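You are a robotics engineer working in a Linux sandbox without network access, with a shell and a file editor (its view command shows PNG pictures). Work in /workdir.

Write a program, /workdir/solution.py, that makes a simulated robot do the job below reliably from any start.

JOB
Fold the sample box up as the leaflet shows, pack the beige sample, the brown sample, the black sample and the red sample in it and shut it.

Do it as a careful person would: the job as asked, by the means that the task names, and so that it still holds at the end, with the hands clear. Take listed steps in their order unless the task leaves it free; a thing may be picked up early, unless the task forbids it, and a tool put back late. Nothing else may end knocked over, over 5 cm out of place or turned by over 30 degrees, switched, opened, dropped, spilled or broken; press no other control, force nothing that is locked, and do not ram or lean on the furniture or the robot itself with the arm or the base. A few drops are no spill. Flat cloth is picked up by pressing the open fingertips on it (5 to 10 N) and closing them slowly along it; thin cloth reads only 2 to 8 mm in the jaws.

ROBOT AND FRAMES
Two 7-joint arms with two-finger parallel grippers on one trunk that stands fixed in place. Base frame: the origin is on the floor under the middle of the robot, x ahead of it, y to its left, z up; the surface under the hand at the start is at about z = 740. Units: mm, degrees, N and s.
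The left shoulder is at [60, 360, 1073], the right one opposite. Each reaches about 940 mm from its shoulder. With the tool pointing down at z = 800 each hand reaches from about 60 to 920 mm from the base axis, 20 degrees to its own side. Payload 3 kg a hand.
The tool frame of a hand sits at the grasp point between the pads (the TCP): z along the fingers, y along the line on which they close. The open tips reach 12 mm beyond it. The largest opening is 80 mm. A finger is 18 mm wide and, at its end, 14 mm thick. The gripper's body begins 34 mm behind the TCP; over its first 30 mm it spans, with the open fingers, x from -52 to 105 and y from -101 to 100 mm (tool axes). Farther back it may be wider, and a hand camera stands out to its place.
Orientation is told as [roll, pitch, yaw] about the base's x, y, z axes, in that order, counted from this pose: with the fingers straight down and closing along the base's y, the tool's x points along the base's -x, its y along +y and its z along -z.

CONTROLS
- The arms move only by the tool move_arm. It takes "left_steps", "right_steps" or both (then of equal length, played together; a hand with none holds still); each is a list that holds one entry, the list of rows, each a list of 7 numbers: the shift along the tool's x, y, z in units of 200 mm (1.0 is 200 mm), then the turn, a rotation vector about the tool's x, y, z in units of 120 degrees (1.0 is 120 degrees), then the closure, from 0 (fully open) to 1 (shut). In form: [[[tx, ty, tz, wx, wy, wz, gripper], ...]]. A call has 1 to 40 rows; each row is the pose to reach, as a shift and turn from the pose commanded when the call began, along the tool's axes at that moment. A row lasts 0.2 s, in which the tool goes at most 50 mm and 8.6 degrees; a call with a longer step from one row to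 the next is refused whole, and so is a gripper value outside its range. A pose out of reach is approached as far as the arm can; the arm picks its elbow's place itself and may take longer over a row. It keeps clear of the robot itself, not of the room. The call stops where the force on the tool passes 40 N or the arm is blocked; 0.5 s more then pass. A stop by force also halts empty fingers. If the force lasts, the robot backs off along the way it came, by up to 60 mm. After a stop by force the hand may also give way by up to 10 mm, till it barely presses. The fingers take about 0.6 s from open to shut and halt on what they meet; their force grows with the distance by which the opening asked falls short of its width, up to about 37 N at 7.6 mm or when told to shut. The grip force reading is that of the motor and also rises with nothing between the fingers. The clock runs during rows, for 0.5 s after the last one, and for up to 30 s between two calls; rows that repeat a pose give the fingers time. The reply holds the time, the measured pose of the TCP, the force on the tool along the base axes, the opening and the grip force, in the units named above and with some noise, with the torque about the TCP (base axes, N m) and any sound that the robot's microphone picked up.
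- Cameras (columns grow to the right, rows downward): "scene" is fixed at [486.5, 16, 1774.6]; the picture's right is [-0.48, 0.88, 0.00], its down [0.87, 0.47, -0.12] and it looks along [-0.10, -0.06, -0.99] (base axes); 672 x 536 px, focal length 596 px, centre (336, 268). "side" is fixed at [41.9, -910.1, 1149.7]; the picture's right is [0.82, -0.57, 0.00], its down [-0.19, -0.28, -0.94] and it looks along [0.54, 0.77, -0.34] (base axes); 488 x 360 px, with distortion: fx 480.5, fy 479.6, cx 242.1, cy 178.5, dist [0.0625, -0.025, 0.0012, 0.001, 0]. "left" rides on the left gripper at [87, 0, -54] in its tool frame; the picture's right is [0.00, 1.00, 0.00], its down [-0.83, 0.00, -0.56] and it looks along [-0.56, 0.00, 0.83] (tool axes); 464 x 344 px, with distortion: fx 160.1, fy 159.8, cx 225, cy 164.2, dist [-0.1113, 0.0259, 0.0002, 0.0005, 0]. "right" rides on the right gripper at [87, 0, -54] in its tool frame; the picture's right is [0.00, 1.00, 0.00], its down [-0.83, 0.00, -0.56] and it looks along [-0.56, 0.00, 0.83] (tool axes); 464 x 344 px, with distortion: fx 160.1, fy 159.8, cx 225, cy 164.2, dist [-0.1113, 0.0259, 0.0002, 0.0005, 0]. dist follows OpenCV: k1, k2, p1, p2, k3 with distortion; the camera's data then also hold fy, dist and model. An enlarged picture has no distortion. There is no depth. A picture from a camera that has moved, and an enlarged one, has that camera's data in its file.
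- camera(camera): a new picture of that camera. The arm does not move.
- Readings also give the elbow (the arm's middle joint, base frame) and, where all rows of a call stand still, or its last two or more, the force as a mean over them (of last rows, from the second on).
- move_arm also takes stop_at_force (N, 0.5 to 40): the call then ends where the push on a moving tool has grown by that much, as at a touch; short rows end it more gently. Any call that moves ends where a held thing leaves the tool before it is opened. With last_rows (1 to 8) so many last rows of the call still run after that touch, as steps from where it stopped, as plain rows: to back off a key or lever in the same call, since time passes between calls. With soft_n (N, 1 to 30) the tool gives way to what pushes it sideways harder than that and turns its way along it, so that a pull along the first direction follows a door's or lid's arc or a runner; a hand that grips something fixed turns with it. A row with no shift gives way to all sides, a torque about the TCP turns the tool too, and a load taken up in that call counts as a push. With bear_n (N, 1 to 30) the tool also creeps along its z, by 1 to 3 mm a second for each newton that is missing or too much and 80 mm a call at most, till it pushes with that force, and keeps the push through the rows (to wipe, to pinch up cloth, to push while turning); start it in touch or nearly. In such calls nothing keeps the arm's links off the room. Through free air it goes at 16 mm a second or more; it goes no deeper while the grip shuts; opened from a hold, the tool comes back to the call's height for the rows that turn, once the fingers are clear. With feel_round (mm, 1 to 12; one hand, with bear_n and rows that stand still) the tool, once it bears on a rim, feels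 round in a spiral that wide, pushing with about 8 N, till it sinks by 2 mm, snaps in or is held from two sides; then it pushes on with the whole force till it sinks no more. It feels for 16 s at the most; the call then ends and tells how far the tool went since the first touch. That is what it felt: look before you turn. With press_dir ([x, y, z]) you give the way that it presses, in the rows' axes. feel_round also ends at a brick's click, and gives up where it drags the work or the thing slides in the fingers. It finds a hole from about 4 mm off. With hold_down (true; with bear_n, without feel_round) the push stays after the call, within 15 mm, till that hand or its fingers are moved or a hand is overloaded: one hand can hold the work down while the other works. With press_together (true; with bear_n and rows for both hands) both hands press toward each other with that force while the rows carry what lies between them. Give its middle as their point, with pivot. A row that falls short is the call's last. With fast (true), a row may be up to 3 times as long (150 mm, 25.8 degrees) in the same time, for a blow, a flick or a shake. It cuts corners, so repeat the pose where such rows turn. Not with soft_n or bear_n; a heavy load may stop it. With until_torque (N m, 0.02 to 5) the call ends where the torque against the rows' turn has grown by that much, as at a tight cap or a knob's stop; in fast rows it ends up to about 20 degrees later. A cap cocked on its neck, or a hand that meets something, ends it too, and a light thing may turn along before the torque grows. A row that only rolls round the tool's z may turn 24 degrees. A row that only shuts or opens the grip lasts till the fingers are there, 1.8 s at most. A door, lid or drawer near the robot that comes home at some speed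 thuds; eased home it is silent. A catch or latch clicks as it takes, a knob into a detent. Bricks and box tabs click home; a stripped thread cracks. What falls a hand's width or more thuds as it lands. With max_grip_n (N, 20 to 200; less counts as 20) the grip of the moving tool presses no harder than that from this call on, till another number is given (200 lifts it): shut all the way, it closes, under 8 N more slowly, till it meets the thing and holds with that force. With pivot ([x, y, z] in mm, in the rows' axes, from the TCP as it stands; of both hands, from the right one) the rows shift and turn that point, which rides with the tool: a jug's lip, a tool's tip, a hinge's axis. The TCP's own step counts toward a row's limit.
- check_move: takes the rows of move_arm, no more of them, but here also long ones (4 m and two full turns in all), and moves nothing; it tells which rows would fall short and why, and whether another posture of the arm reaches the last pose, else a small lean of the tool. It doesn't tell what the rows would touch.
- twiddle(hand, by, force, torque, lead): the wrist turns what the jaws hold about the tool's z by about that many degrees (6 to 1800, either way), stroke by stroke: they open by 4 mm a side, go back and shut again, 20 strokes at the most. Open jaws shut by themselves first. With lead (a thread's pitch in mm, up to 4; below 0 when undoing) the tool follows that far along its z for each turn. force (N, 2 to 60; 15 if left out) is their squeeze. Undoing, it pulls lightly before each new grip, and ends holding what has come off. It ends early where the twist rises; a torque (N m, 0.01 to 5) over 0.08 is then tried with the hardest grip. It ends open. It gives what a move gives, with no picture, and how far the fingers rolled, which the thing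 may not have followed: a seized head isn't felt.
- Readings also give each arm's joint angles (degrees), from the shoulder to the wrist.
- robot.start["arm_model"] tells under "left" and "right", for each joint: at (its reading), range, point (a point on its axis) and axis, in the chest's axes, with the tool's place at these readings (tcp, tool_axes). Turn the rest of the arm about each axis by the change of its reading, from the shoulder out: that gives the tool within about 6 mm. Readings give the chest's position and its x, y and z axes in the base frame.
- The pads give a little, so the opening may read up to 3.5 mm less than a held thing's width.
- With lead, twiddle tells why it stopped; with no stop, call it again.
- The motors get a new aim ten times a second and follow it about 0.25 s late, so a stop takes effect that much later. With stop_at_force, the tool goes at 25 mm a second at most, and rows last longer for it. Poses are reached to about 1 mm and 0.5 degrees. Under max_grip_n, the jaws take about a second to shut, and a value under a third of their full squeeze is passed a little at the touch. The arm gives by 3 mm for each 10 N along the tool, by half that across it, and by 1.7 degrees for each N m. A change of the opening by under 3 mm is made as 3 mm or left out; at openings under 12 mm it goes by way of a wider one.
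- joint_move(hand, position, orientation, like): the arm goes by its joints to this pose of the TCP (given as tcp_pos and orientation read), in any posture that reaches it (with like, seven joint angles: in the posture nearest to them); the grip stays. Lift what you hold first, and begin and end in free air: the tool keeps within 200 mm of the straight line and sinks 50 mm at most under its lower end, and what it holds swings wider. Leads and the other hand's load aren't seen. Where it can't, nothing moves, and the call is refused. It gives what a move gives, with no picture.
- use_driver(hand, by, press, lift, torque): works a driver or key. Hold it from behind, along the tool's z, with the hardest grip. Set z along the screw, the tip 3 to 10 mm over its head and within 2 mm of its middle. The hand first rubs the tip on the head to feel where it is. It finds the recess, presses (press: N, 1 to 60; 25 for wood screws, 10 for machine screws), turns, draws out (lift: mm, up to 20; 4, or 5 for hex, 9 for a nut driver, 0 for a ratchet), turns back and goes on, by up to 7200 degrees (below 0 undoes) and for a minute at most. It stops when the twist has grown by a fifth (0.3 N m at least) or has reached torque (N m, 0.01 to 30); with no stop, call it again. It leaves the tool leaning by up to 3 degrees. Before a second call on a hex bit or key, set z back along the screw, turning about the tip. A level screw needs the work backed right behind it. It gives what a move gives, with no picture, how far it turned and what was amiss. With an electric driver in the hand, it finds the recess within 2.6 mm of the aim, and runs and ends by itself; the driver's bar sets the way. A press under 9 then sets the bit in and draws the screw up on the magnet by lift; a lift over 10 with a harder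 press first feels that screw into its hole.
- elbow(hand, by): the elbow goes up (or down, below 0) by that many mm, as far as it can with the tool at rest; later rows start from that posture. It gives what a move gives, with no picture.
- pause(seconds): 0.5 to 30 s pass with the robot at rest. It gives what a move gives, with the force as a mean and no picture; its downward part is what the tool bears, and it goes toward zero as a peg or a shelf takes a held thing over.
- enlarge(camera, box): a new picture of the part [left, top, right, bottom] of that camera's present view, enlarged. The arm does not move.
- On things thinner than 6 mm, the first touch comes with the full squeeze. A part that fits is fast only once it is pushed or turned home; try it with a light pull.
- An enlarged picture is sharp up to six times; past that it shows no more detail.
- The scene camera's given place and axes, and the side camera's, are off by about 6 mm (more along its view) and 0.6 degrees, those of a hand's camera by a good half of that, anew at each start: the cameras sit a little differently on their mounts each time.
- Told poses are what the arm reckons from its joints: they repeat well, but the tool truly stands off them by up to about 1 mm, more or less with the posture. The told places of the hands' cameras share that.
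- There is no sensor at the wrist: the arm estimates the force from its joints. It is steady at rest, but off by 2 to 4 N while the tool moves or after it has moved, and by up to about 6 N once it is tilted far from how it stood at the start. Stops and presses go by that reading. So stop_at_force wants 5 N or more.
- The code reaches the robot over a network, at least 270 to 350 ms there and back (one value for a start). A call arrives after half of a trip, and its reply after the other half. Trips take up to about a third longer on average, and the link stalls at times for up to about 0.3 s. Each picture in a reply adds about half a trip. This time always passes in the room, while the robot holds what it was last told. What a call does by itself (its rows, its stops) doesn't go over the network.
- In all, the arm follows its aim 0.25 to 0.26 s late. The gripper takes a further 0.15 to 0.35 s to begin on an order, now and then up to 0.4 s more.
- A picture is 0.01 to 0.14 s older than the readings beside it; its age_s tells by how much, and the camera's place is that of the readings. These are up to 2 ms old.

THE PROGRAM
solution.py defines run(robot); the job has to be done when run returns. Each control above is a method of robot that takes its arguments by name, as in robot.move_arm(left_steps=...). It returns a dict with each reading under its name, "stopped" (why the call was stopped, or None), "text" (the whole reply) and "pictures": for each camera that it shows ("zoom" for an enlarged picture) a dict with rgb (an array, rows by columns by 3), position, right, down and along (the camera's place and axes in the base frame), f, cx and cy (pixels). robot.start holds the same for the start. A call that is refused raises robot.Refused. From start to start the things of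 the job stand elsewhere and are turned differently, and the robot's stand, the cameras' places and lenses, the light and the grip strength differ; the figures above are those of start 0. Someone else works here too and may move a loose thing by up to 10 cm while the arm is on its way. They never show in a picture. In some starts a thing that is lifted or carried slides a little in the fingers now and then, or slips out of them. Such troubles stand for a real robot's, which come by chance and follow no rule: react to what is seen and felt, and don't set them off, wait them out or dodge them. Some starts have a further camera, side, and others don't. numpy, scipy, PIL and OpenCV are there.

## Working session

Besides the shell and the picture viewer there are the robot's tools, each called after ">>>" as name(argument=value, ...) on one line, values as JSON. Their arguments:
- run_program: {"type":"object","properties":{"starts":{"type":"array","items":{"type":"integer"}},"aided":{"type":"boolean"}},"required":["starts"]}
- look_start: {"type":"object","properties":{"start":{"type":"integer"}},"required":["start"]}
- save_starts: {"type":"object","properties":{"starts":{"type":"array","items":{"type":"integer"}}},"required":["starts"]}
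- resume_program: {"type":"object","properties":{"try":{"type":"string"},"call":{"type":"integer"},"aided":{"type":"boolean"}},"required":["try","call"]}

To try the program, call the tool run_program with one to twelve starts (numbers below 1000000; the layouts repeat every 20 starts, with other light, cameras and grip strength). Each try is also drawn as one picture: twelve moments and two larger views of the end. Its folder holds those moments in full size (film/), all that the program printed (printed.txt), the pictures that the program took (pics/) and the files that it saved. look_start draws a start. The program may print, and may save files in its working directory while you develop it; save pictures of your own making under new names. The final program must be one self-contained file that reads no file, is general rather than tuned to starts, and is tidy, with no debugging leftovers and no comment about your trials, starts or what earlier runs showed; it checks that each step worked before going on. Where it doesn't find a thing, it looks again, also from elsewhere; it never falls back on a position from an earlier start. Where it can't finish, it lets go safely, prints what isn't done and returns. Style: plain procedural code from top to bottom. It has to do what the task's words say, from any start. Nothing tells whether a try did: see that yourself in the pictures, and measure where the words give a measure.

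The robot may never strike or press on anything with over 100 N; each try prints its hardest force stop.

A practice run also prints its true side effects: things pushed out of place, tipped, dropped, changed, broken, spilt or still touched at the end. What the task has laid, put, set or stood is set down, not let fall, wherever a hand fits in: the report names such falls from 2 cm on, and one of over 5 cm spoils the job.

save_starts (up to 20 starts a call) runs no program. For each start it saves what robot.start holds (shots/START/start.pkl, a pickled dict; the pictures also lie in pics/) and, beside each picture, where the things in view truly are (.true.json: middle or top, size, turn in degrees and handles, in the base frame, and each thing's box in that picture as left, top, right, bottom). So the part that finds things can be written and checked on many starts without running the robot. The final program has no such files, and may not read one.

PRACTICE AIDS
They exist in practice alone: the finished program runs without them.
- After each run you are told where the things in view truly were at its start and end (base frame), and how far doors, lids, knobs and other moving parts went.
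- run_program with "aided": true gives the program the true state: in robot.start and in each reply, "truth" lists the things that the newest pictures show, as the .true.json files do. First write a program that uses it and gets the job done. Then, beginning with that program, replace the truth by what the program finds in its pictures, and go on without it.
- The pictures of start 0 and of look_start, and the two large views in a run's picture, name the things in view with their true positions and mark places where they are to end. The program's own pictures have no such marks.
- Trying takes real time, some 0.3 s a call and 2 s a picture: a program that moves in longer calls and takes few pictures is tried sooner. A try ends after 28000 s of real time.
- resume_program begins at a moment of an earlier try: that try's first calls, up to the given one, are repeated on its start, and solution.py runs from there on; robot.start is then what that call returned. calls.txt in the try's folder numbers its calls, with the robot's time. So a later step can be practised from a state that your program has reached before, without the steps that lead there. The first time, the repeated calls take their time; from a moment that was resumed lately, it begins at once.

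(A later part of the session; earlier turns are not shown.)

```bash
cd /workdir && ls -la . dev runs | head -120
```

```text
.:
total 72
drwxr-xr-x  8 agent agent  4096 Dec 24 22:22 .
drwxr-xr-x 22 root  root   4096 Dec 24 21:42 ..
drwxr-xr-x  2 agent agent  4096 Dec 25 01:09 __pycache__
drwxr-xr-x  2 agent agent  4096 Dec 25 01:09 dev
drwxr-xr-x  2 agent agent  4096 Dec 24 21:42 pics
drwxr-xr-x 51 agent agent  4096 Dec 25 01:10 runs
drwxr-xr-x 22 agent agent  4096 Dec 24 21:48 shots
-rw-r--r--  1 agent agent 29413 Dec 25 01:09 solution.py
drwxr-xr-x  3 agent agent  4096 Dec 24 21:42 start0

dev:
total 100
drwxr-xr-x 2 agent agent  4096 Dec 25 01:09 .
drwxr-xr-x 8 agent agent  4096 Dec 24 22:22 ..
-rw-r--r-- 1 agent agent   383 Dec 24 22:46 chk.py
-rw-r--r-- 1 agent agent   895 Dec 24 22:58 e1.py
-rw-r--r-- 1 agent agent   490 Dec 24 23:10 e2.py
-rw-r--r-- 1 agent agent  1158 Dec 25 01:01 e3.py
-rw-r--r-- 1 agent agent  1158 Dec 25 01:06 e4_shut.py
-rw-r--r-- 1 agent agent   965 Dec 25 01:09 e5.py
-rw-r--r-- 1 agent agent  2966 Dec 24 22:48 kin.py
-rw-r--r-- 1 agent agent 21225 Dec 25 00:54 lib.py
-rwxr-xr-x 1 agent agent   168 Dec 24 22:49 mk.sh
-rw-r--r-- 1 agent agent  4952 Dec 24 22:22 model.py
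-rw-r--r-- 1 agent agent  1110 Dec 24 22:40 ov.py
-rw-r--r-- 1 agent agent  1282 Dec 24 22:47 pol.py
-rwxr-xr-x 1 agent agent   107 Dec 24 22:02 res.sh
-rw-r--r-- 1 agent agent   968 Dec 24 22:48 st1.py
-rwxr-xr-x 1 agent agent   437 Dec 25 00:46 sum.sh
-rw-r--r-- 1 agent agent  1143 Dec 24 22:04 tops.py
-rw-r--r-- 1 agent agent   663 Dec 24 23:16 view.py

runs:
total 204
drwxr-xr-x 51 agent agent 4096 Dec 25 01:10 .
drwxr-xr-x  8 agent agent 4096 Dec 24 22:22 ..
drwxr-xr-x  4 agent agent 4096 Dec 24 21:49 002_start12
drwxr-xr-x  4 agent agent 4096 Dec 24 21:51 003_start5
drwxr-xr-x  4 agent agent 4096 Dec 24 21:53 004_start0
drwxr-xr-x  4 agent agent 4096 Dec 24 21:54 005_start0
drwxr-xr-x  4 agent agent 4096 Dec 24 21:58 006_start17
drwxr-xr-x  4 agent agent 4096 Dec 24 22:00 007_start17
drwxr-xr-x  4 agent agent 4096 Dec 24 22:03 008_start17
drwxr-xr-x  4 agent agent 4096 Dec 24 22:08 009_start17
drwxr-xr-x  4 agent agent 4096 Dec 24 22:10 010_start17
drwxr-xr-x  3 agent agent 4096 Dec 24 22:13 011_start17
drwxr-xr-x  4 agent agent 4096 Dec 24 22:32 012_start17
drwxr-xr-x  4 agent agent 4096 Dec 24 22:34 013_start17
drwxr-xr-x  4 agent agent 4096 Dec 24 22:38 014_start17
drwxr-xr-x  4 agent agent 4096 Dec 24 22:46 015_start17
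drwxr-xr-x  4 agent agent 4096 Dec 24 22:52 016_start18
drwxr-xr-x  4 agent agent 4096 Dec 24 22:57 017_start18
drwxr-xr-x  4 agent agent 4096 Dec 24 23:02 018_start18
drwxr-xr-x  4 agent agent 4096 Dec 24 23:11 019_start18
drwxr-xr-x  3 agent agent 4096 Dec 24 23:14 020_start18
drwxr-xr-x  3 agent agent 4096 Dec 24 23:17 021_start18
drwxr-xr-x  4 agent agent 4096 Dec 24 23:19 022_start18
drwxr-xr-x  4 agent agent 4096 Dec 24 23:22 023_start18
drwxr-xr-x  3 agent agent 4096 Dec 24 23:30 024_start18
drwxr-xr-x  4 agent agent 4096 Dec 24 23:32 025_start18
drwxr-xr-x  4 agent agent 4096 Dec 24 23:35 026_start18
drwxr-xr-x  4 agent agent 4096 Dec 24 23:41 027_start18
drwxr-xr-x  4 agent agent 4096 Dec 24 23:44 028_start18
drwxr-xr-x  3 agent agent 4096 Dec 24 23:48 029_start18
drwxr-xr-x  4 agent agent 4096 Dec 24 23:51 030_start18
drwxr-xr-x  4 agent agent 4096 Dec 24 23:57 031_start18
drwxr-xr-x  4 agent agent 4096 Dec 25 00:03 032_start18
drwxr-xr-x  4 agent agent 4096 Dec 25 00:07 033_start18
drwxr-xr-x  4 agent agent 4096 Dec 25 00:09 034_start18
drwxr-xr-x  4 agent agent 4096 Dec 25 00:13 035_start18
drwxr-xr-x  4 agent agent 4096 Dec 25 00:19 036_start18
drwxr-xr-x  4 agent agent 4096 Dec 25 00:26 037_start18
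drwxr-xr-x  4 agent agent 4096 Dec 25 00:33 038_start18
drwxr-xr-x  4 agent agent 4096 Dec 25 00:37 039_start18
drwxr-xr-x  4 agent agent 4096 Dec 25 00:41 040_start18
drwxr-xr-x  4 agent agent 4096 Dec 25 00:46 041_start18
drwxr-xr-x  4 agent agent 4096 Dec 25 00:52 042_start18
drwxr-xr-x  4 agent agent 4096 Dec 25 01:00 043_start18
drwxr-xr-x  4 agent agent 4096 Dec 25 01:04 044_start18
drwxr-xr-x  4 agent agent 4096 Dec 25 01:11 045_start1
drwxr-xr-x  4 agent agent 4096 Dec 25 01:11 045_start11
drwxr-xr-x  4 agent agent 4096 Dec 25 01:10 045_start12
drwxr-xr-x  4 agent agent 4096 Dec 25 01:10 045_start19
drwxr-xr-x  4 agent agent 4096 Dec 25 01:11 045_start3
drwxr-xr-x  4 agent agent 4096 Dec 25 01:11 045_start5
```

```bash
cd /workdir && cat dev/lib.py
```

```text
import numpy as np, pickle, re
from PIL import Image
from scipy.spatial.transform import Rotation as Rot
np.set_printoptions(precision=1,suppress=True,linewidth=200)
R0=np.diag([-1.,1,-1])
S={}
def log(*a):
    with open('log.txt','a') as f: print(*a,file=f)
def rot(ax,deg):
    a={'x':[1,0,0],'y':[0,1,0],'z':[0,0,1]}[ax] if isinstance(ax,str) else ax
    a=np.array(a,float); return Rot.from_rotvec(a/np.linalg.norm(a)*np.radians(deg)).as_matrix()
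def meas(r,h):
    return np.array(r[h+'_tcp_pos'],float), Rot.from_euler('xyz',r[h+'_orientation'],degrees=True).as_matrix()@R0
def init(robot):
    S['robot']=robot; r=robot.start; S['last']=r; S['n']=0; S['truth']={}
    S['cmd']={h:meas(r,h)+(r[h+'_gripper_width'],) for h in ('left','right')}
    note(r)
    S['side']=r.get('pictures',{}).get('side'); S['scene']=r.get('pictures',{}).get('scene')
def note(r):
    for t in r.get('truth') or []:
        if t['name']!='sample': S['truth'][t['name']]=t
def setbox(c=None,yaw=None):
    if c is None:
        b=S['truth']['sample box']; c=b['centre']; yaw=b['yaw']-180
    S['c']=np.array([c[0],c[1],740.]); S['B']=rot('z',yaw); S['yaw']=yaw
def W(p): return S['c']+S['B']@np.array(p,float)
def P(tip,R=None,w=0,at=(0,0,12)):
    "tip in box frame; R: rotation from the downward pose in box frame"
    Rw=S['B']@(np.eye(3) if R is None else R)@R0
    return (W(tip)-Rw@np.array(at,float),Rw,w)
def interp(a,b,n):
    rv=Rot.from_matrix(a[1].T@b[1]).as_rotvec()
    return [(a[0]+(b[0]-a[0])*t,a[1]@Rot.from_rotvec(rv*t).as_matrix(),a[2]+(b[2]-a[2])*t) for t in np.arange(1,n+1)/n]
def go(left=None,right=None,mm=40,deg=8,hold=0,tag=None,**kw):
    ways={h:(w if isinstance(w,list) else [w]) for h,w in (('left',left),('right',right)) if w is not None}
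    n=max(len(w) for w in ways.values())
    rows={h:[] for h in ways}; cur={h:S['cmd'][h] for h in ways}
    for i in range(n):
        k=1
        for h,w in ways.items():
            b=w[min(i,len(w)-1)]; a=cur[h]
            k=max(k,int(np.ceil(np.linalg.norm(b[0]-a[0])/mm)),int(np.ceil(np.degrees(Rot.from_matrix(a[1].T@b[1]).magnitude())/deg)))
        for h,w in ways.items():
            b=w[min(i,len(w)-1)]; rows[h]+=interp(cur[h],b,k); cur[h]=b
    for h in ways: rows[h]+=[cur[h]]*hold
    N=len(rows[h])
    for s in range(0,N,40):
        a={}
        for h in ways:
            p0,Rr,_=S['cmd'][h]
            a[h+'_steps']=[[[float(v) for v in np.r_[Rr.T@(p-p0)/200,np.degrees(Rot.from_matrix(Rr.T@R).as_rotvec())/120,np.clip(1-w/80,0,1)]] for p,R,w in rows[h][s:s+40]]]
        r=S['robot'].move_arm(**a,**kw); S['n']+=1; S['last']=r; note(r)
        for h in ways:
            S['cmd'][h]=rows[h][s:s+40][-1]
            if r['stopped'] or 'bear_n' in kw or 'soft_n' in kw: S['cmd'][h]=meas(r,h)+(S['cmd'][h][2],)
        if r['stopped']: break
    rep(tag or '',r,list(ways))
    for h in ways: HOLD.pop(h,None)
    if r['stopped'] and 'passed its' in r['stopped']:
        for h in ('left','right'): S['cmd'][h]=meas(r,h)+(S['cmd'][h][2],)
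        for h,n in list(HOLD.items()): press(h,n)
    return r
HOLD={}
def jm(h,pose,like=None):
    o=Rot.from_matrix(pose[1]@R0).as_euler('xyz',degrees=True)
    kw={'like':[float(a) for a in like]} if like is not None else {}
    r=S['robot'].joint_move(hand=h,position=[float(v) for v in pose[0]],orientation=[float(v) for v in o],**kw)
    S['n']+=1; S['last']=r; note(r); S['cmd'][h]=(pose[0],pose[1],S['cmd'][h][2]); rep('jm',r,[h]); return r
def tip(h,r=None,at=(0,0,12)):
    p,R=meas(r or S['last'],h); return S['B'].T@(p+R@np.array(at,float)-S['c'])
def angles(r):
    N={'left side':'sF','right side':'sN','left front ear':'efF','right front ear':'efN','left back ear':'ebF','right back ear':'ebN','front wall':'fw','wall top':'top','inner wall':'in','back wall':'bw','lid':'lid','lid flap':'flap','left lid wing':'wF','right lid wing':'wN'}
    T={t['name'][11:]:t['now'] for t in r.get('truth') or [] if 'now' in t and t['name'].startswith('sample box')}
    return ' '.join(f"{v}={T[k]:.0f}" for k,v in N.items() if k in T and abs(T[k])>1.5)
def rep(tag,r,hs=('left','right')):
    s=f"[{S['n']}] {tag} {r.get('clock') or ''}"
    for h in ('left','right'):
        if h+'_tcp_pos' not in r: continue
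        f=S['B'].T@np.array(r[h+'_ft_force'])
        if h in hs: s+=f" {h[0].upper()} tip{tip(h,r)} err{S['B'].T@(meas(r,h)[0]-S['cmd'][h][0])} F{f} w{r[h+'_gripper_width']} g{r[h+'_grip_force']:.0f}"
        elif S.get('both'): s+=f" {h[0].upper()} F{f}"
    known=('clock','left_','right_','chest','left joints','right joints')
    extra=[l for l in r['text'].split('\n') if not l.startswith(known) and l!=r['stopped'] and 'its own' not in l and not l.startswith('stops so far')]
    b=[t for t in r.get('truth') or [] if t['name']=='sample box']
    bs=f" box{S['B'].T@(np.array(b[0]['centre'])-S['c'])} dy{(b[0]['yaw']-S['yaw'])%360-180:.0f} tilt{b[0]['tilt']}" if b else ''
    if 'left_joint angles' in r:
        with open('joints.txt','a') as f: print(S['n'],*[v for h in ('left','right') for k in ('_tcp_pos','_orientation','_joint angles','_elbow') for v in r[h+k]],file=f)
    log(s,'|',angles(r),bs,'|',(r["stopped"] or "")[:S.get("cut",90)],*extra)
def shot(name,at=(0,0,30),half=150,cam='side'):
    p=S[cam]
    if p is None: p=S[cam]=S['robot'].camera(camera=cam)['pictures'][cam]; S['n']+=1
    d=W(at)-p['position']; z=d@p['along']; H,Wd=p['rgb'].shape[:2]
    u=p['cx']+p['f']*(d@p['right'])/z; v=p['cy']+p['f']*(d@p['down'])/z; h=half*p['f']/z
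    r=S['robot'].enlarge(camera=cam,box=[max(0,int(u-h*Wd/H)),max(0,int(v-h)),min(Wd,int(u+h*Wd/H)),min(H,int(v+h))]); S['n']+=1; note(r)
    Image.fromarray(r['pictures']['zoom']['rgb']).save(f"v{S['n']:03d}_{name}.png"); rep('shot '+name,r,[]); return r
def cam(c,name=''):
    r=S['robot'].camera(camera=c); S['n']+=1; note(r)
    Image.fromarray(r['pictures'][c]['rgb']).save(f"v{S['n']:03d}_{c}{name}.png"); rep('cam '+c,r,[]); return r['pictures'][c]
def pause(t):
    r=S['robot'].pause(seconds=t); S['n']+=1; S['last']=r; note(r); rep('pause',r,[]); return r
def shift(h,d,w=None):
    p,R,w0=S['cmd'][h]; return (p+S['B']@np.array(d,float),R,w0 if w is None else w)
def press(h,n):
    "hold down vertically"
    p,R,w=S['cmd'][h]
    r=go(**{h:(p,R,w)},hold=3,bear_n=n,hold_down=True,press_dir=[float(v) for v in R.T@np.array([0,0,-1.])],tag='bear'); HOLD[h]=n; return r
def sind(a): return np.sin(np.radians(a))
def cosd(a): return np.cos(np.radians(a))

def fork(hinge,n,u,z,phi,w,s=1):
    "pivot (inner finger's back corner) at hinge+u*n, height z; outer finger raised by phi; s: sign of tool y along n"
    n=np.array(n,float); Z=np.array([0,0,1.])
    ey=n*cosd(phi)+Z*sind(phi); ez=n*sind(phi)-Z*cosd(phi)
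    T=np.array(hinge,float)+n*u+Z*z+(w/2+14)*ey
    Rw=S['B']@np.c_[np.cross(s*ey,ez),s*ey,ez]
    return (W(T)-12*Rw[:,2],Rw,w)
def arc(d,L,th,h):
    "gap and tilt that put the edge of a panel L long at th on the outer pad, h above the tip"
    E=np.array([d+L*cosd(th),L*sind(th)-1.3]); q=np.sqrt(E@E-h*h)
    return np.degrees(np.arctan2(E[1],E[0])-np.arctan2(h,q)),q-14
def O(yaw,ty=0,tx=0):
    "yaw 0: camera to -X; wrist leans by ty toward +Y and tx toward +X"
    return rot('x',-ty)@rot('y',tx)@rot('z',yaw)
def pol(L,a): return L*cosd(a),L*sind(a)
def post(h,pose,q3=35):
    q,e=postures(h,pose[0],pose[1],[q3]); r=jm(h,pose,q[0])
    if abs(S['cmd'][h][2]-pose[2])>1: go(**{h:pose},hold=3,tag='grip')
    return r
def up(h,z=120):
    p,R,w=S['cmd'][h]; return (np.r_[p[:2],740+z+12],R,w)

def move_box(d):
    S['c']=S['c']+S['B']@np.array(d,float)
def truebox():
    r=S['last']; b=[t for t in r.get('truth') or [] if t['name']=='sample box']
    if b: setbox(b[0]['centre'],b[0]['yaw']-180)

NM={'sF':'left side','sN':'right side','efF':'left front ear','efN':'right front ear','ebF':'left back ear','ebN':'right back ear','fw':'front wall','top':'wall top','in':'inner wall','bw':'back wall','lid':'lid','flap':'lid flap','wF':'left lid wing','wN':'right lid wing'}
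class Abort(Exception): pass
def need(k,lo,hi=999):
    a=S['truth'].get('sample box '+NM[k],{}).get('now')
    if a is not None and not lo<=a<=hi: log('ABORT',k,a); raise Abort()
def hold(h,X,Y,R,w=80,n=28,z0=3.7,high=70):
    go(**{h:[P([X,Y,max(z0+3,high)],R,w),P([X,Y,z0+5],R,w)]},tag='low'); f0=np.array(S['last'][h+'_ft_force'])
    go(**{h:P([X,Y,z0-0.3*n],R,w)},mm=3,tag='in')
    r=press(h,n)
    f=np.array(r[h+'_ft_force'])-f0; f[2]=0
    if np.linalg.norm(f)>3:
        p,Rr,w=S['cmd'][h]
        go(**{h:(p+0.3*f,Rr,w)},hold=3,bear_n=n,hold_down=True,press_dir=[float(v) for v in Rr.T@np.array([0,0,-1.])],tag='ease')
    HOLD[h]=n
def sidefold(h,sg,Y,R,hinge=86.6,L=47,top=143,wait=4,key=None):
    z0=0
    Q=lambda u,z: P([sg*(hinge+u+14),Y,z+z0],R,0)
    G=lambda w,**k: go(**{h:w},**k)
    G([Q(L+7,80),Q(L+7,6)],tag='over')
    G([Q(L+7,-5)],mm=1.5,stop_at_force=5,tag='table'); z0=tip(h)[2]
    G([Q(L+7,0.3),Q(L-10,0.3)],mm=3,stop_at_force=5,tag='edge')
    hinge=sg*tip(h)[0]-14-L; log('hinge',hinge)
    G([Q(L-5,0.2)]+[Q(*pol(L-5.5,a)) for a in (10,20,30,40,48)],mm=6,hold=1,tag='p1')
    G([Q(L+4,30),Q(L+4,4)],mm=10,hold=1,tag='rel')
    need(key,12)
    G([Q(L*cosd(a)-3.5,max(2,L*sind(a)-11)) for a in (15,22,31,40,50,62,75)],mm=6,hold=1,tag='p2')
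    G([Q(*pol(L-11,a)) for a in np.linspace(90,top,5)],mm=8,hold=1,tag='top')
    pause(wait)
    G([Q(*pol(L-11,110)),Q(25,L-10),Q(25,80)],mm=15,hold=1,tag='rel')
def ear(h,sx,sy,R,top=135,wait=1):
    def E(a,r=38,z=27): return P([sx*(91-r*sind(a)),sy*(78.2+r*cosd(a)),z],R,0)
    go(**{h:[up(h,80),E(-42,z=80),E(-42)]},tag='at ear')
    go(**{h:[E(a) for a in np.linspace(-25,top,11)]},mm=12,hold=1+5*wait,tag='eartop')
    go(**{h:[E(top-40),E(top-40,z=80)]},mm=15,hold=1,tag='rel')
def run(robot):
    try: main(robot)
    except Abort: pass
def PW(x,y,z,yaw,w):
    return (np.array([x,y,740+z+12.]),rot('z',yaw)@R0,w)
def samples(r): return [t for t in r.get('truth') or [] if t['name']=='sample']
def carry(s,x,y,h='left'):
    c=s['centre']; yaw=(s['yaw']+135)%180-135
    go(**{h:[up(h,100),PW(c[0],c[1],70,yaw,80),PW(c[0],c[1],4,yaw,80)]},tag='at sample')
    go(**{h:PW(c[0],c[1],4,yaw,0)},tag='grip')
    go(**{h:[PW(c[0],c[1],30,yaw,0),PW(x,y,30,0,0),PW(x,y,4.5,0,0)]},tag='carry')
    go(**{h:PW(x,y,4.5,0,80)},tag='open')
    go(**{h:PW(x,y,60,0,80)},tag='up')
def drag(c,yaw):
    c0,y0=S['c'][:2].copy(),S['yaw']; HL,HR=O(0,12,15),O(0,-12,15)
    go(left=[up('left',60),P([0,90,60],HL,0),P([0,90,14],HL,0)],right=[up('right',60),P([0,-200,60],HR,0),P([0,-200,14],HR,0)],hold=1,tag='drag at')
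    go(left=P([0,90,3.5],HL,0),right=P([0,-200,3.5],HR,0),mm=4,tag='down')
    L,R=[],[]
    n=int(max(np.linalg.norm(c-c0)+200*abs(np.radians(yaw-y0)),30)/25)+1
    for t in np.arange(1,n+1)/n:
        setbox(c0+(c-c0)*t,y0+(yaw-y0)*t); L.append(P([0,90,6.5],HL,0)); R.append(P([0,-200,6.5],HR,0))
    go(left=L,right=R,hold=1,bear_n=12,tag='drag')
    go(left=up('left',40),right=up('right',40),tag='up'); truebox()
def ear(h,sx,sy,yaw,top=155,wait=1,w=36):
    def E(u,v,z,lean=0): return P([sx*(86.6-u-w/2),sy*(78.2+v),z],O(yaw,5*sy,sx*lean),w)
    go(**{h:[up(h,80)[:2]+(w,),E(-22,44,80,6),E(-22,44,13,6)]},tag='at ear')
    path=[E(36*sind(a)-5,36*cosd(a)+10,13,6) for a in (-10,5,20,35,50)]+[E(32,24,17,3),E(43,10,22)]
    go(**{h:path},mm=8,tag='ear1')
    path=[E(10+36*sind(a),10+36*cosd(a),22) for a in np.linspace(105,top,4)]
    go(**{h:path},mm=10,hold=1+5*wait,tag='eartop')
    go(**{h:[E(44,0,22),E(44,8,80)]},mm=15,hold=1,tag='rel')
def F(Y,z,t,w,X,lean=0,back=0):
    "fork: corner of the rear finger (pad side, or its back with back=14) at Y,z"
    return P([X,Y+(back+w/2)*cosd(t),z-(back+w/2)*sind(t)],O(0,t,lean),w)
def frontwall(h='left'):
    G=lambda p,**k: go(**{h:p},**k); hinge=81.6; L=102.4; z0=0
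    Q=lambda u,z: F(hinge+u,z+z0,0,0,45,0,14)
    G([Q(L+7,80),Q(L+7,6)],hold=2,tag='over')
    G([Q(L+7,-5)],mm=1.5,stop_at_force=5,tag='table'); z0=tip(h)[2]
    G([Q(L+7,0.3),Q(L-10,0.3)],mm=3,stop_at_force=5,tag='edge')
    hinge=tip(h)[1]-14-L; log('hinge',hinge)
    G([Q(L-3.5,0.2)]+[Q(*pol(L-4-0.1*a,a)) for a in (6,12,20,28,36,44,52)],mm=8,hold=3,tag='p1')
    H=lambda u,z,t=20,X=45,lean=0: P([X,hinge+u-40*cosd(t),z+z0+40*sind(t)],O(0,t,lean),80)
    G([Q(L+10,85),H(L+8,75),H(L+8,6)],mm=20,hold=1,tag='rel')
    shot('rel',(0,110,50),120)
    G([H(96,7),H(82,18),H(66,42),H(42,60,20,52,5),H(14,54,20,58,10)],mm=8,hold=1,tag='hook')
    G([H(0,40,20,58,10)],mm=6,hold=15,tag='wall')
    shot('wall',(0,90,50),120)
    G([H(45,42,20,58,10),H(70,55,20,58,10),H(75,100,20,58,10)],mm=15,hold=1,tag='rel')
def roll(h='left',w=48):
    G=lambda p,**k: go(**{h:p},**k)
    B=lambda Y,z,t=25: F(Y,z,t,w,58,10,14)
    C=lambda Y,z,t,w=w: F(Y,z,t,w,58,10)
    G([B(150,125),B(150,64),B(118,70)],mm=20,hold=1,tag='behind')
    shot('behind',(0,90,50),120)
    G([B(92,74),C(80,73,25)],mm=8,hold=1,tag='roll0')
    G([C(62,65,25)],mm=8,hold=1,tag='roll1')
    shot('roll1',(0,90,50),120)
    G([C(48,53,20),C(40,44,12)],mm=8,hold=1,tag='roll2')
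    G([C(38,30,0)],mm=8,hold=1,tag='roll3')
    shot('roll3',(0,90,50),120)

def lift(h,dz=25):
    go(**{h:shift(h,[0,0,dz])},hold=1,tag='lift'); S['cmd'][h]=meas(S['last'],h)+(S['cmd'][h][2],)
def frontwall(h='left'):
    G=lambda p,**k: go(**{h:p},**k); hinge=81.6; L=102.4; z0=0
    Q=lambda u,z: F(hinge+u,z+z0,0,0,45,6,14)
    G([Q(L+7,80),Q(L+7,10),Q(L+7,4)],hold=2,tag='over')
    G([Q(L+7,-3)],mm=0.7,stop_at_force=5,tag='table'); z0=tip(h)[2]
    if S['last']['right_ft_force'][2]<15: press('right',28)
    G([Q(L+7,0.3),Q(L-10,0.3)],mm=3,stop_at_force=5,tag='edge')
    log('hinge',tip(h)[1]-14-L)
    G([Q(L-6,0.2)]+[Q(*pol(L-7-0.25*a,a)) for a in (6,12,20,28,36)],mm=8,hold=5,tag='p1')
    H=lambda u,z,t=20,X=45,lean=0: P([X,hinge+u-40*cosd(t),z+z0+40*sind(t)],O(0,t,lean),80)
    G([Q(L+10,65),H(L+8,65),H(L+8,6)],mm=20,hold=1,tag='rel')
    need('top',3)
    G([H(96,7),H(82,18),H(66,42),H(42,62,20,52,5),H(14,68,20,58,10),H(0,70,20,58,10)],mm=8,hold=15,tag='hook')
    shot('wall',(0,90,50),120)
    G([H(45,66,20,58,10),H(75,66,20,58,10),H(75,110,20,58,10)],mm=15,hold=1,tag='rel')
def bear(h,way,n,d,**k):
    return go(**{h:way},bear_n=n,press_dir=[float(v) for v in S['cmd'][h][1].T@S['B']@np.array(d,float)],**k)
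def frontwall(h='left'):
    G=lambda p,**k: go(**{h:p},**k); hinge=81.6; L=102.4; z0=0
    Q=lambda u,z: F(hinge+u,z+z0,0,0,45,6,14)
    G([Q(L+7,80),Q(L+7,10),Q(L+7,4)],hold=2,tag='over')
    G([Q(L+7,-3)],mm=0.7,stop_at_force=5,tag='table'); z0=tip(h)[2]
    if S['last']['right_ft_force'][2]<15: press('right',28)
    G([Q(L+7,0.3),Q(L-2,0.3)],mm=3,hold=1,tag='edge')
    bear(h,[Q(L-2,0.3)]*3+[Q(L-2-z*z/110,z) for z in (3,8,14,20,27,34)],9,[0,-1,0],tag='p1')
    H=lambda u,z,t=20,X=45,lean=0: P([X,hinge+u-40*cosd(t),z+z0+40*sind(t)],O(0,t,lean),80)
    G([Q(L+10,45),H(L+8,45),H(L+8,6)],mm=20,hold=1,tag='rel')
    need('top',3)
    G([H(96,7),H(82,18),H(66,42),H(42,62,20,50,0),H(14,68,20,50,0),H(0,70,20,50,0)],mm=8,hold=15,tag='hook')
    shot('wall',(0,90,50),120)
    G([H(45,66,20,50,0),H(75,66,20,50,0),H(75,110,20,50,0)],mm=15,hold=1,tag='rel')
def sidefold(h,sg,Y,R,hinge=86.6,L=47,top=143,wait=4,key=None):
    z0=0
    Q=lambda u,z: P([sg*(hinge+u+14),Y,z+z0],R,0)
    G=lambda w,**k: go(**{h:w},**k)
    G([Q(L+7,80),Q(L+7,10),Q(L+7,4)],hold=1,tag='over')
    G([Q(L+7,-3)],mm=0.7,stop_at_force=5,tag='table'); z0=tip(h)[2]
    G([Q(L+7,0.3),Q(L-2,0.3)],mm=4,hold=1,tag='edge')
    bear(h,[Q(L-2,0.3)]*3+[Q(*pol(L-2,a)) for a in (4,10,17,24,31,38,45)],10,[-sg,0,0],tag='p1')
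    G([Q(L+4,30),Q(L+4,4)],mm=10,hold=1,tag='rel')
    need(key,5)
    G([Q(L*cosd(a)-3.5,max(2,L*sind(a)-11)) for a in (15,22,31,40,50,62,75)],mm=6,hold=1,tag='p2')
    G([Q(*pol(L-11,a)) for a in np.linspace(90,top,5)],mm=8,hold=1,tag='top')
    while wait>0: pause(min(wait,30)); wait-=30
    G([Q(*pol(L-11,110)),Q(25,L-10),Q(25,80)],mm=15,hold=1,tag='rel')
def frontwall(h='left'):
    G=lambda p,**k: go(**{h:p},**k); hinge=81.6; L=102.4; z0=0
    Q=lambda u,z: F(hinge+u,z+z0,0,0,45,6,14)
    G([Q(L+7,80),Q(L+7,10),Q(L+7,4)],hold=2,tag='over')
    G([Q(L+7,-3)],mm=0.7,stop_at_force=5,tag='table'); z0=tip(h)[2]
    if S['last']['right_ft_force'][2]<15: press('right',28)
    G([Q(L+7,0.3),Q(L-2,0.3)],mm=3,hold=1,tag='edge')
    bear(h,[Q(L-2,0.3)]*3+[Q(L-2-z*z/80,z) for z in (3,8,14,20,27,34,41,47,52)],9,[0,-1,0],tag='p1')
    H=lambda u,z,t=20,X=45,lean=0: P([X,hinge+u-40*cosd(t),z+z0+40*sind(t)],O(0,t,lean),80)
    G([Q(L+10,60),H(L+8,60),H(L+8,6)],mm=20,hold=1,tag='rel')
    need('top',3)
    G([H(96,7),H(82,18),H(66,42),H(42,62,20,52,5),H(14,68,20,58,10),H(0,70,20,58,10)],mm=8,hold=15,tag='hook')
    shot('wall',(0,90,50),120)
    G([H(45,66,20,58,10),H(75,66,20,58,10),H(75,110,20,58,10)],mm=15,hold=1,tag='rel')
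def sidefold(h,sg,Y,R,hinge=86.6,L=47,top=154,wait=8,key=None):
    z0=0
    Q=lambda u,z: P([sg*(hinge+u+14),Y,z+z0],R,0)
    G=lambda w,**k: go(**{h:w},**k)
    G([Q(L+7,80),Q(L+7,10),Q(L+7,4)],hold=1,tag='over')
    G([Q(L+7,-3)],mm=0.7,stop_at_force=5,tag='table'); z0=tip(h)[2]
    G([Q(L+7,0.3),Q(L,0.3),Q(L-3,0.3),Q(L-6,0.2)]+[Q(*pol(L-7,a)) for a in (10,20,30,40,48)],mm=6,hold=1,tag='p1')
    G([Q(L+4,30),Q(L+4,3)],mm=10,hold=1,tag='rel')
    need(key,5)
    G([Q(L*cosd(a)-4,max(2,L*sind(a)-11)) for a in (15,22,31,40,50,62,75)],mm=6,hold=1,tag='p2')
    G([Q(*pol(L-11,a)) for a in np.linspace(90,top,6)],mm=8,hold=1,tag='top')
    pause(wait)
    G([Q(*pol(L-11,110)),Q(25,L-10),Q(25,80)],mm=15,hold=1,tag='rel')
def nudge(h,sx,Y,yaw,w=36):
    E=lambda u,z: P([sx*(88+u-w/2),Y,z],O(yaw,8*np.sign(Y)),w)
    go(**{h:[E(24,80),E(24,33)]},tag='at side'); go(**{h:E(0,33)},mm=6,hold=2,tag='nudge'); go(**{h:[E(14,33),E(14,80)]},mm=15,tag='rel')
def frontwall(h='left'):
    G=lambda p,**k: go(**{h:p},**k); hinge=81.6; L=102.4; z0=0
    Q=lambda u,z: F(hinge+u,z+z0,0,0,45,6,14)
    G([Q(L+7,80),Q(L+7,10),Q(L+7,4)],hold=2,tag='over')
    G([Q(L+7,-3)],mm=0.7,stop_at_force=5,tag='table'); z0=tip(h)[2]
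    if S['last']['right_ft_force'][2]<15: press('right',28)
    G([Q(L+7,0.3),Q(L,0.3),Q(L-3,0.3),Q(L-6,0.2)]+[Q(*pol(L-7-0.25*a,a)) for a in (6,12,20,28,36)],mm=8,hold=5,tag='p1')
    H=lambda u,z,t=20,X=45,lean=0: P([X,hinge+u-40*cosd(t),z+z0+40*sind(t)],O(0,t,lean),80)
    G([Q(L+10,60),H(L+8,60),H(L+8,6)],mm=20,hold=1,tag='rel')
    need('top',3)
    G([H(96,7),H(82,18),H(66,42),H(42,62,20,52,5),H(14,68,20,58,10),H(0,70,20,58,10)],mm=8,hold=15,tag='hook')
    G([H(45,66,20,58,10),H(75,66,20,58,10),H(75,110,20,58,10)],mm=15,hold=1,tag='rel')
def fold(h,base,n,L,R,top,wait,key=None,Rtop=None):
    z0=0; n=np.array([*n,0.]); base=np.array([*base,0.]); Z=np.array([0,0,1.])
    def Q(u,z,R=R):
        e=R@np.array([0,1,0.]); e=e*np.sign(e@n)
        return P(base+n*u+Z*(z+z0)+14*e,R,0)
    G=lambda w,**k: go(**{h:w},**k)
    G([Q(L+7,70),Q(L+7,10),Q(L+7,4)],hold=1,tag='over')
    G([Q(L+7,-3)],mm=0.7,stop_at_force=5,tag='table'); z0=tip(h)[2]
    G([Q(L+7,0.3),Q(L,0.3),Q(L-3,0.3),Q(L-6,0.2)]+[Q(*pol(L-7,a)) for a in (10,20,30,40,48)],mm=6,hold=1,tag='p1')
    G([Q(L+4,25),Q(L+4,2)],mm=10,hold=1,tag='rel')
    need(key,5)
    G([Q(L*cosd(a)-4.5,max(1.5,L*sind(a)-10)) for a in (15,22,31,40,50,62,75)],mm=6,hold=1,tag='p2')
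    G([Q(*pol(L-9,a),R if Rtop is None else Rtop) for a in np.linspace(90,top,6)],mm=8,hold=1,tag='top')
    pause(wait)
    G([Q(*pol(L-9,110),R if Rtop is None else Rtop),Q(20,L-9),Q(20,70)],mm=15,hold=1,tag='rel')
def XF(Y,z,t,X=0):
    "x-face of closed fingers (yaw 90), its tip corner toward +Y at Y,z; wrist leans t toward -Y"
    return P([X,Y-9*cosd(t),z-9*sind(t)],O(90,-t),0)
def chain(bw,lid,r=153.1,off=1.3):
    b=bw+lid
    return -81.6-47*cosd(bw)-r*cosd(b)-off*sind(b),1.3+47*sind(bw)+r*sind(b)-off*cosd(b)
def pack(s,X,Y,yaw,h='left'):
    c=s['centre']; a=(s['yaw']+90+180)%180-180
    go(**{h:[up(h,110)[:2]+(80,),PW(c[0],c[1],80,a,80),PW(c[0],c[1],6,a,80)]},tag='at sample')
    go(**{h:PW(c[0],c[1],6,a,0)},tag='grip')
    go(**{h:[PW(c[0],c[1],75,a,0),P([X,Y,75],O(yaw),0),P([X,Y,16],O(yaw),0)]},tag='carry')
    go(**{h:P([X,Y,7],O(yaw),0)},mm=2,stop_at_force=6,tag='down')
    go(**{h:shift(h,[0,0,0],73)},tag='open')
    go(**{h:P([X,Y,80],O(yaw),73)},tag='up')
def LF(Y,z,t=28,X=0):
    return P([X,Y+9*cosd(t),z-9*sind(t)],O(-90,t),0)
def GF(bw,lid,t,w=0,d=13):
    Y,z=chain(bw,lid,153.1,0)
    return P([0,Y+d*sind(t),z+d*cosd(t)],O(180,t),w)
def pack(s,X,Y,yaw,h='left'):
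    for k in range(3):
        c=s['centre']; a=(s['yaw']+90+180)%180-180
        go(**{h:[up(h,110)[:2]+(80,),PW(c[0],c[1],80,a,80),PW(c[0],c[1],30,a,80)]},hold=3,tag='at sample')
        s=min(samples(S['robot'].camera(camera='left'))+samples(S['robot'].camera(camera='scene')),key=lambda s:np.linalg.norm(np.array(s['centre'])-c)); S['n']+=2
        if np.linalg.norm(np.array(s['centre'])-c)<3: break
    go(**{h:PW(c[0],c[1],6,a,80)},tag='down')
    go(**{h:PW(c[0],c[1],6,a,0)},tag='grip')
    go(**{h:[PW(c[0],c[1],75,a,0),P([X,Y,75],O(yaw),0),P([X,Y,16],O(yaw),0)]},tag='carry')
    go(**{h:P([X,Y,7],O(yaw),0)},mm=2,stop_at_force=6,tag='down')
    go(**{h:shift(h,[0,0,0],73)},tag='open')
    go(**{h:P([X,Y,80],O(yaw),73)},tag='up')
```

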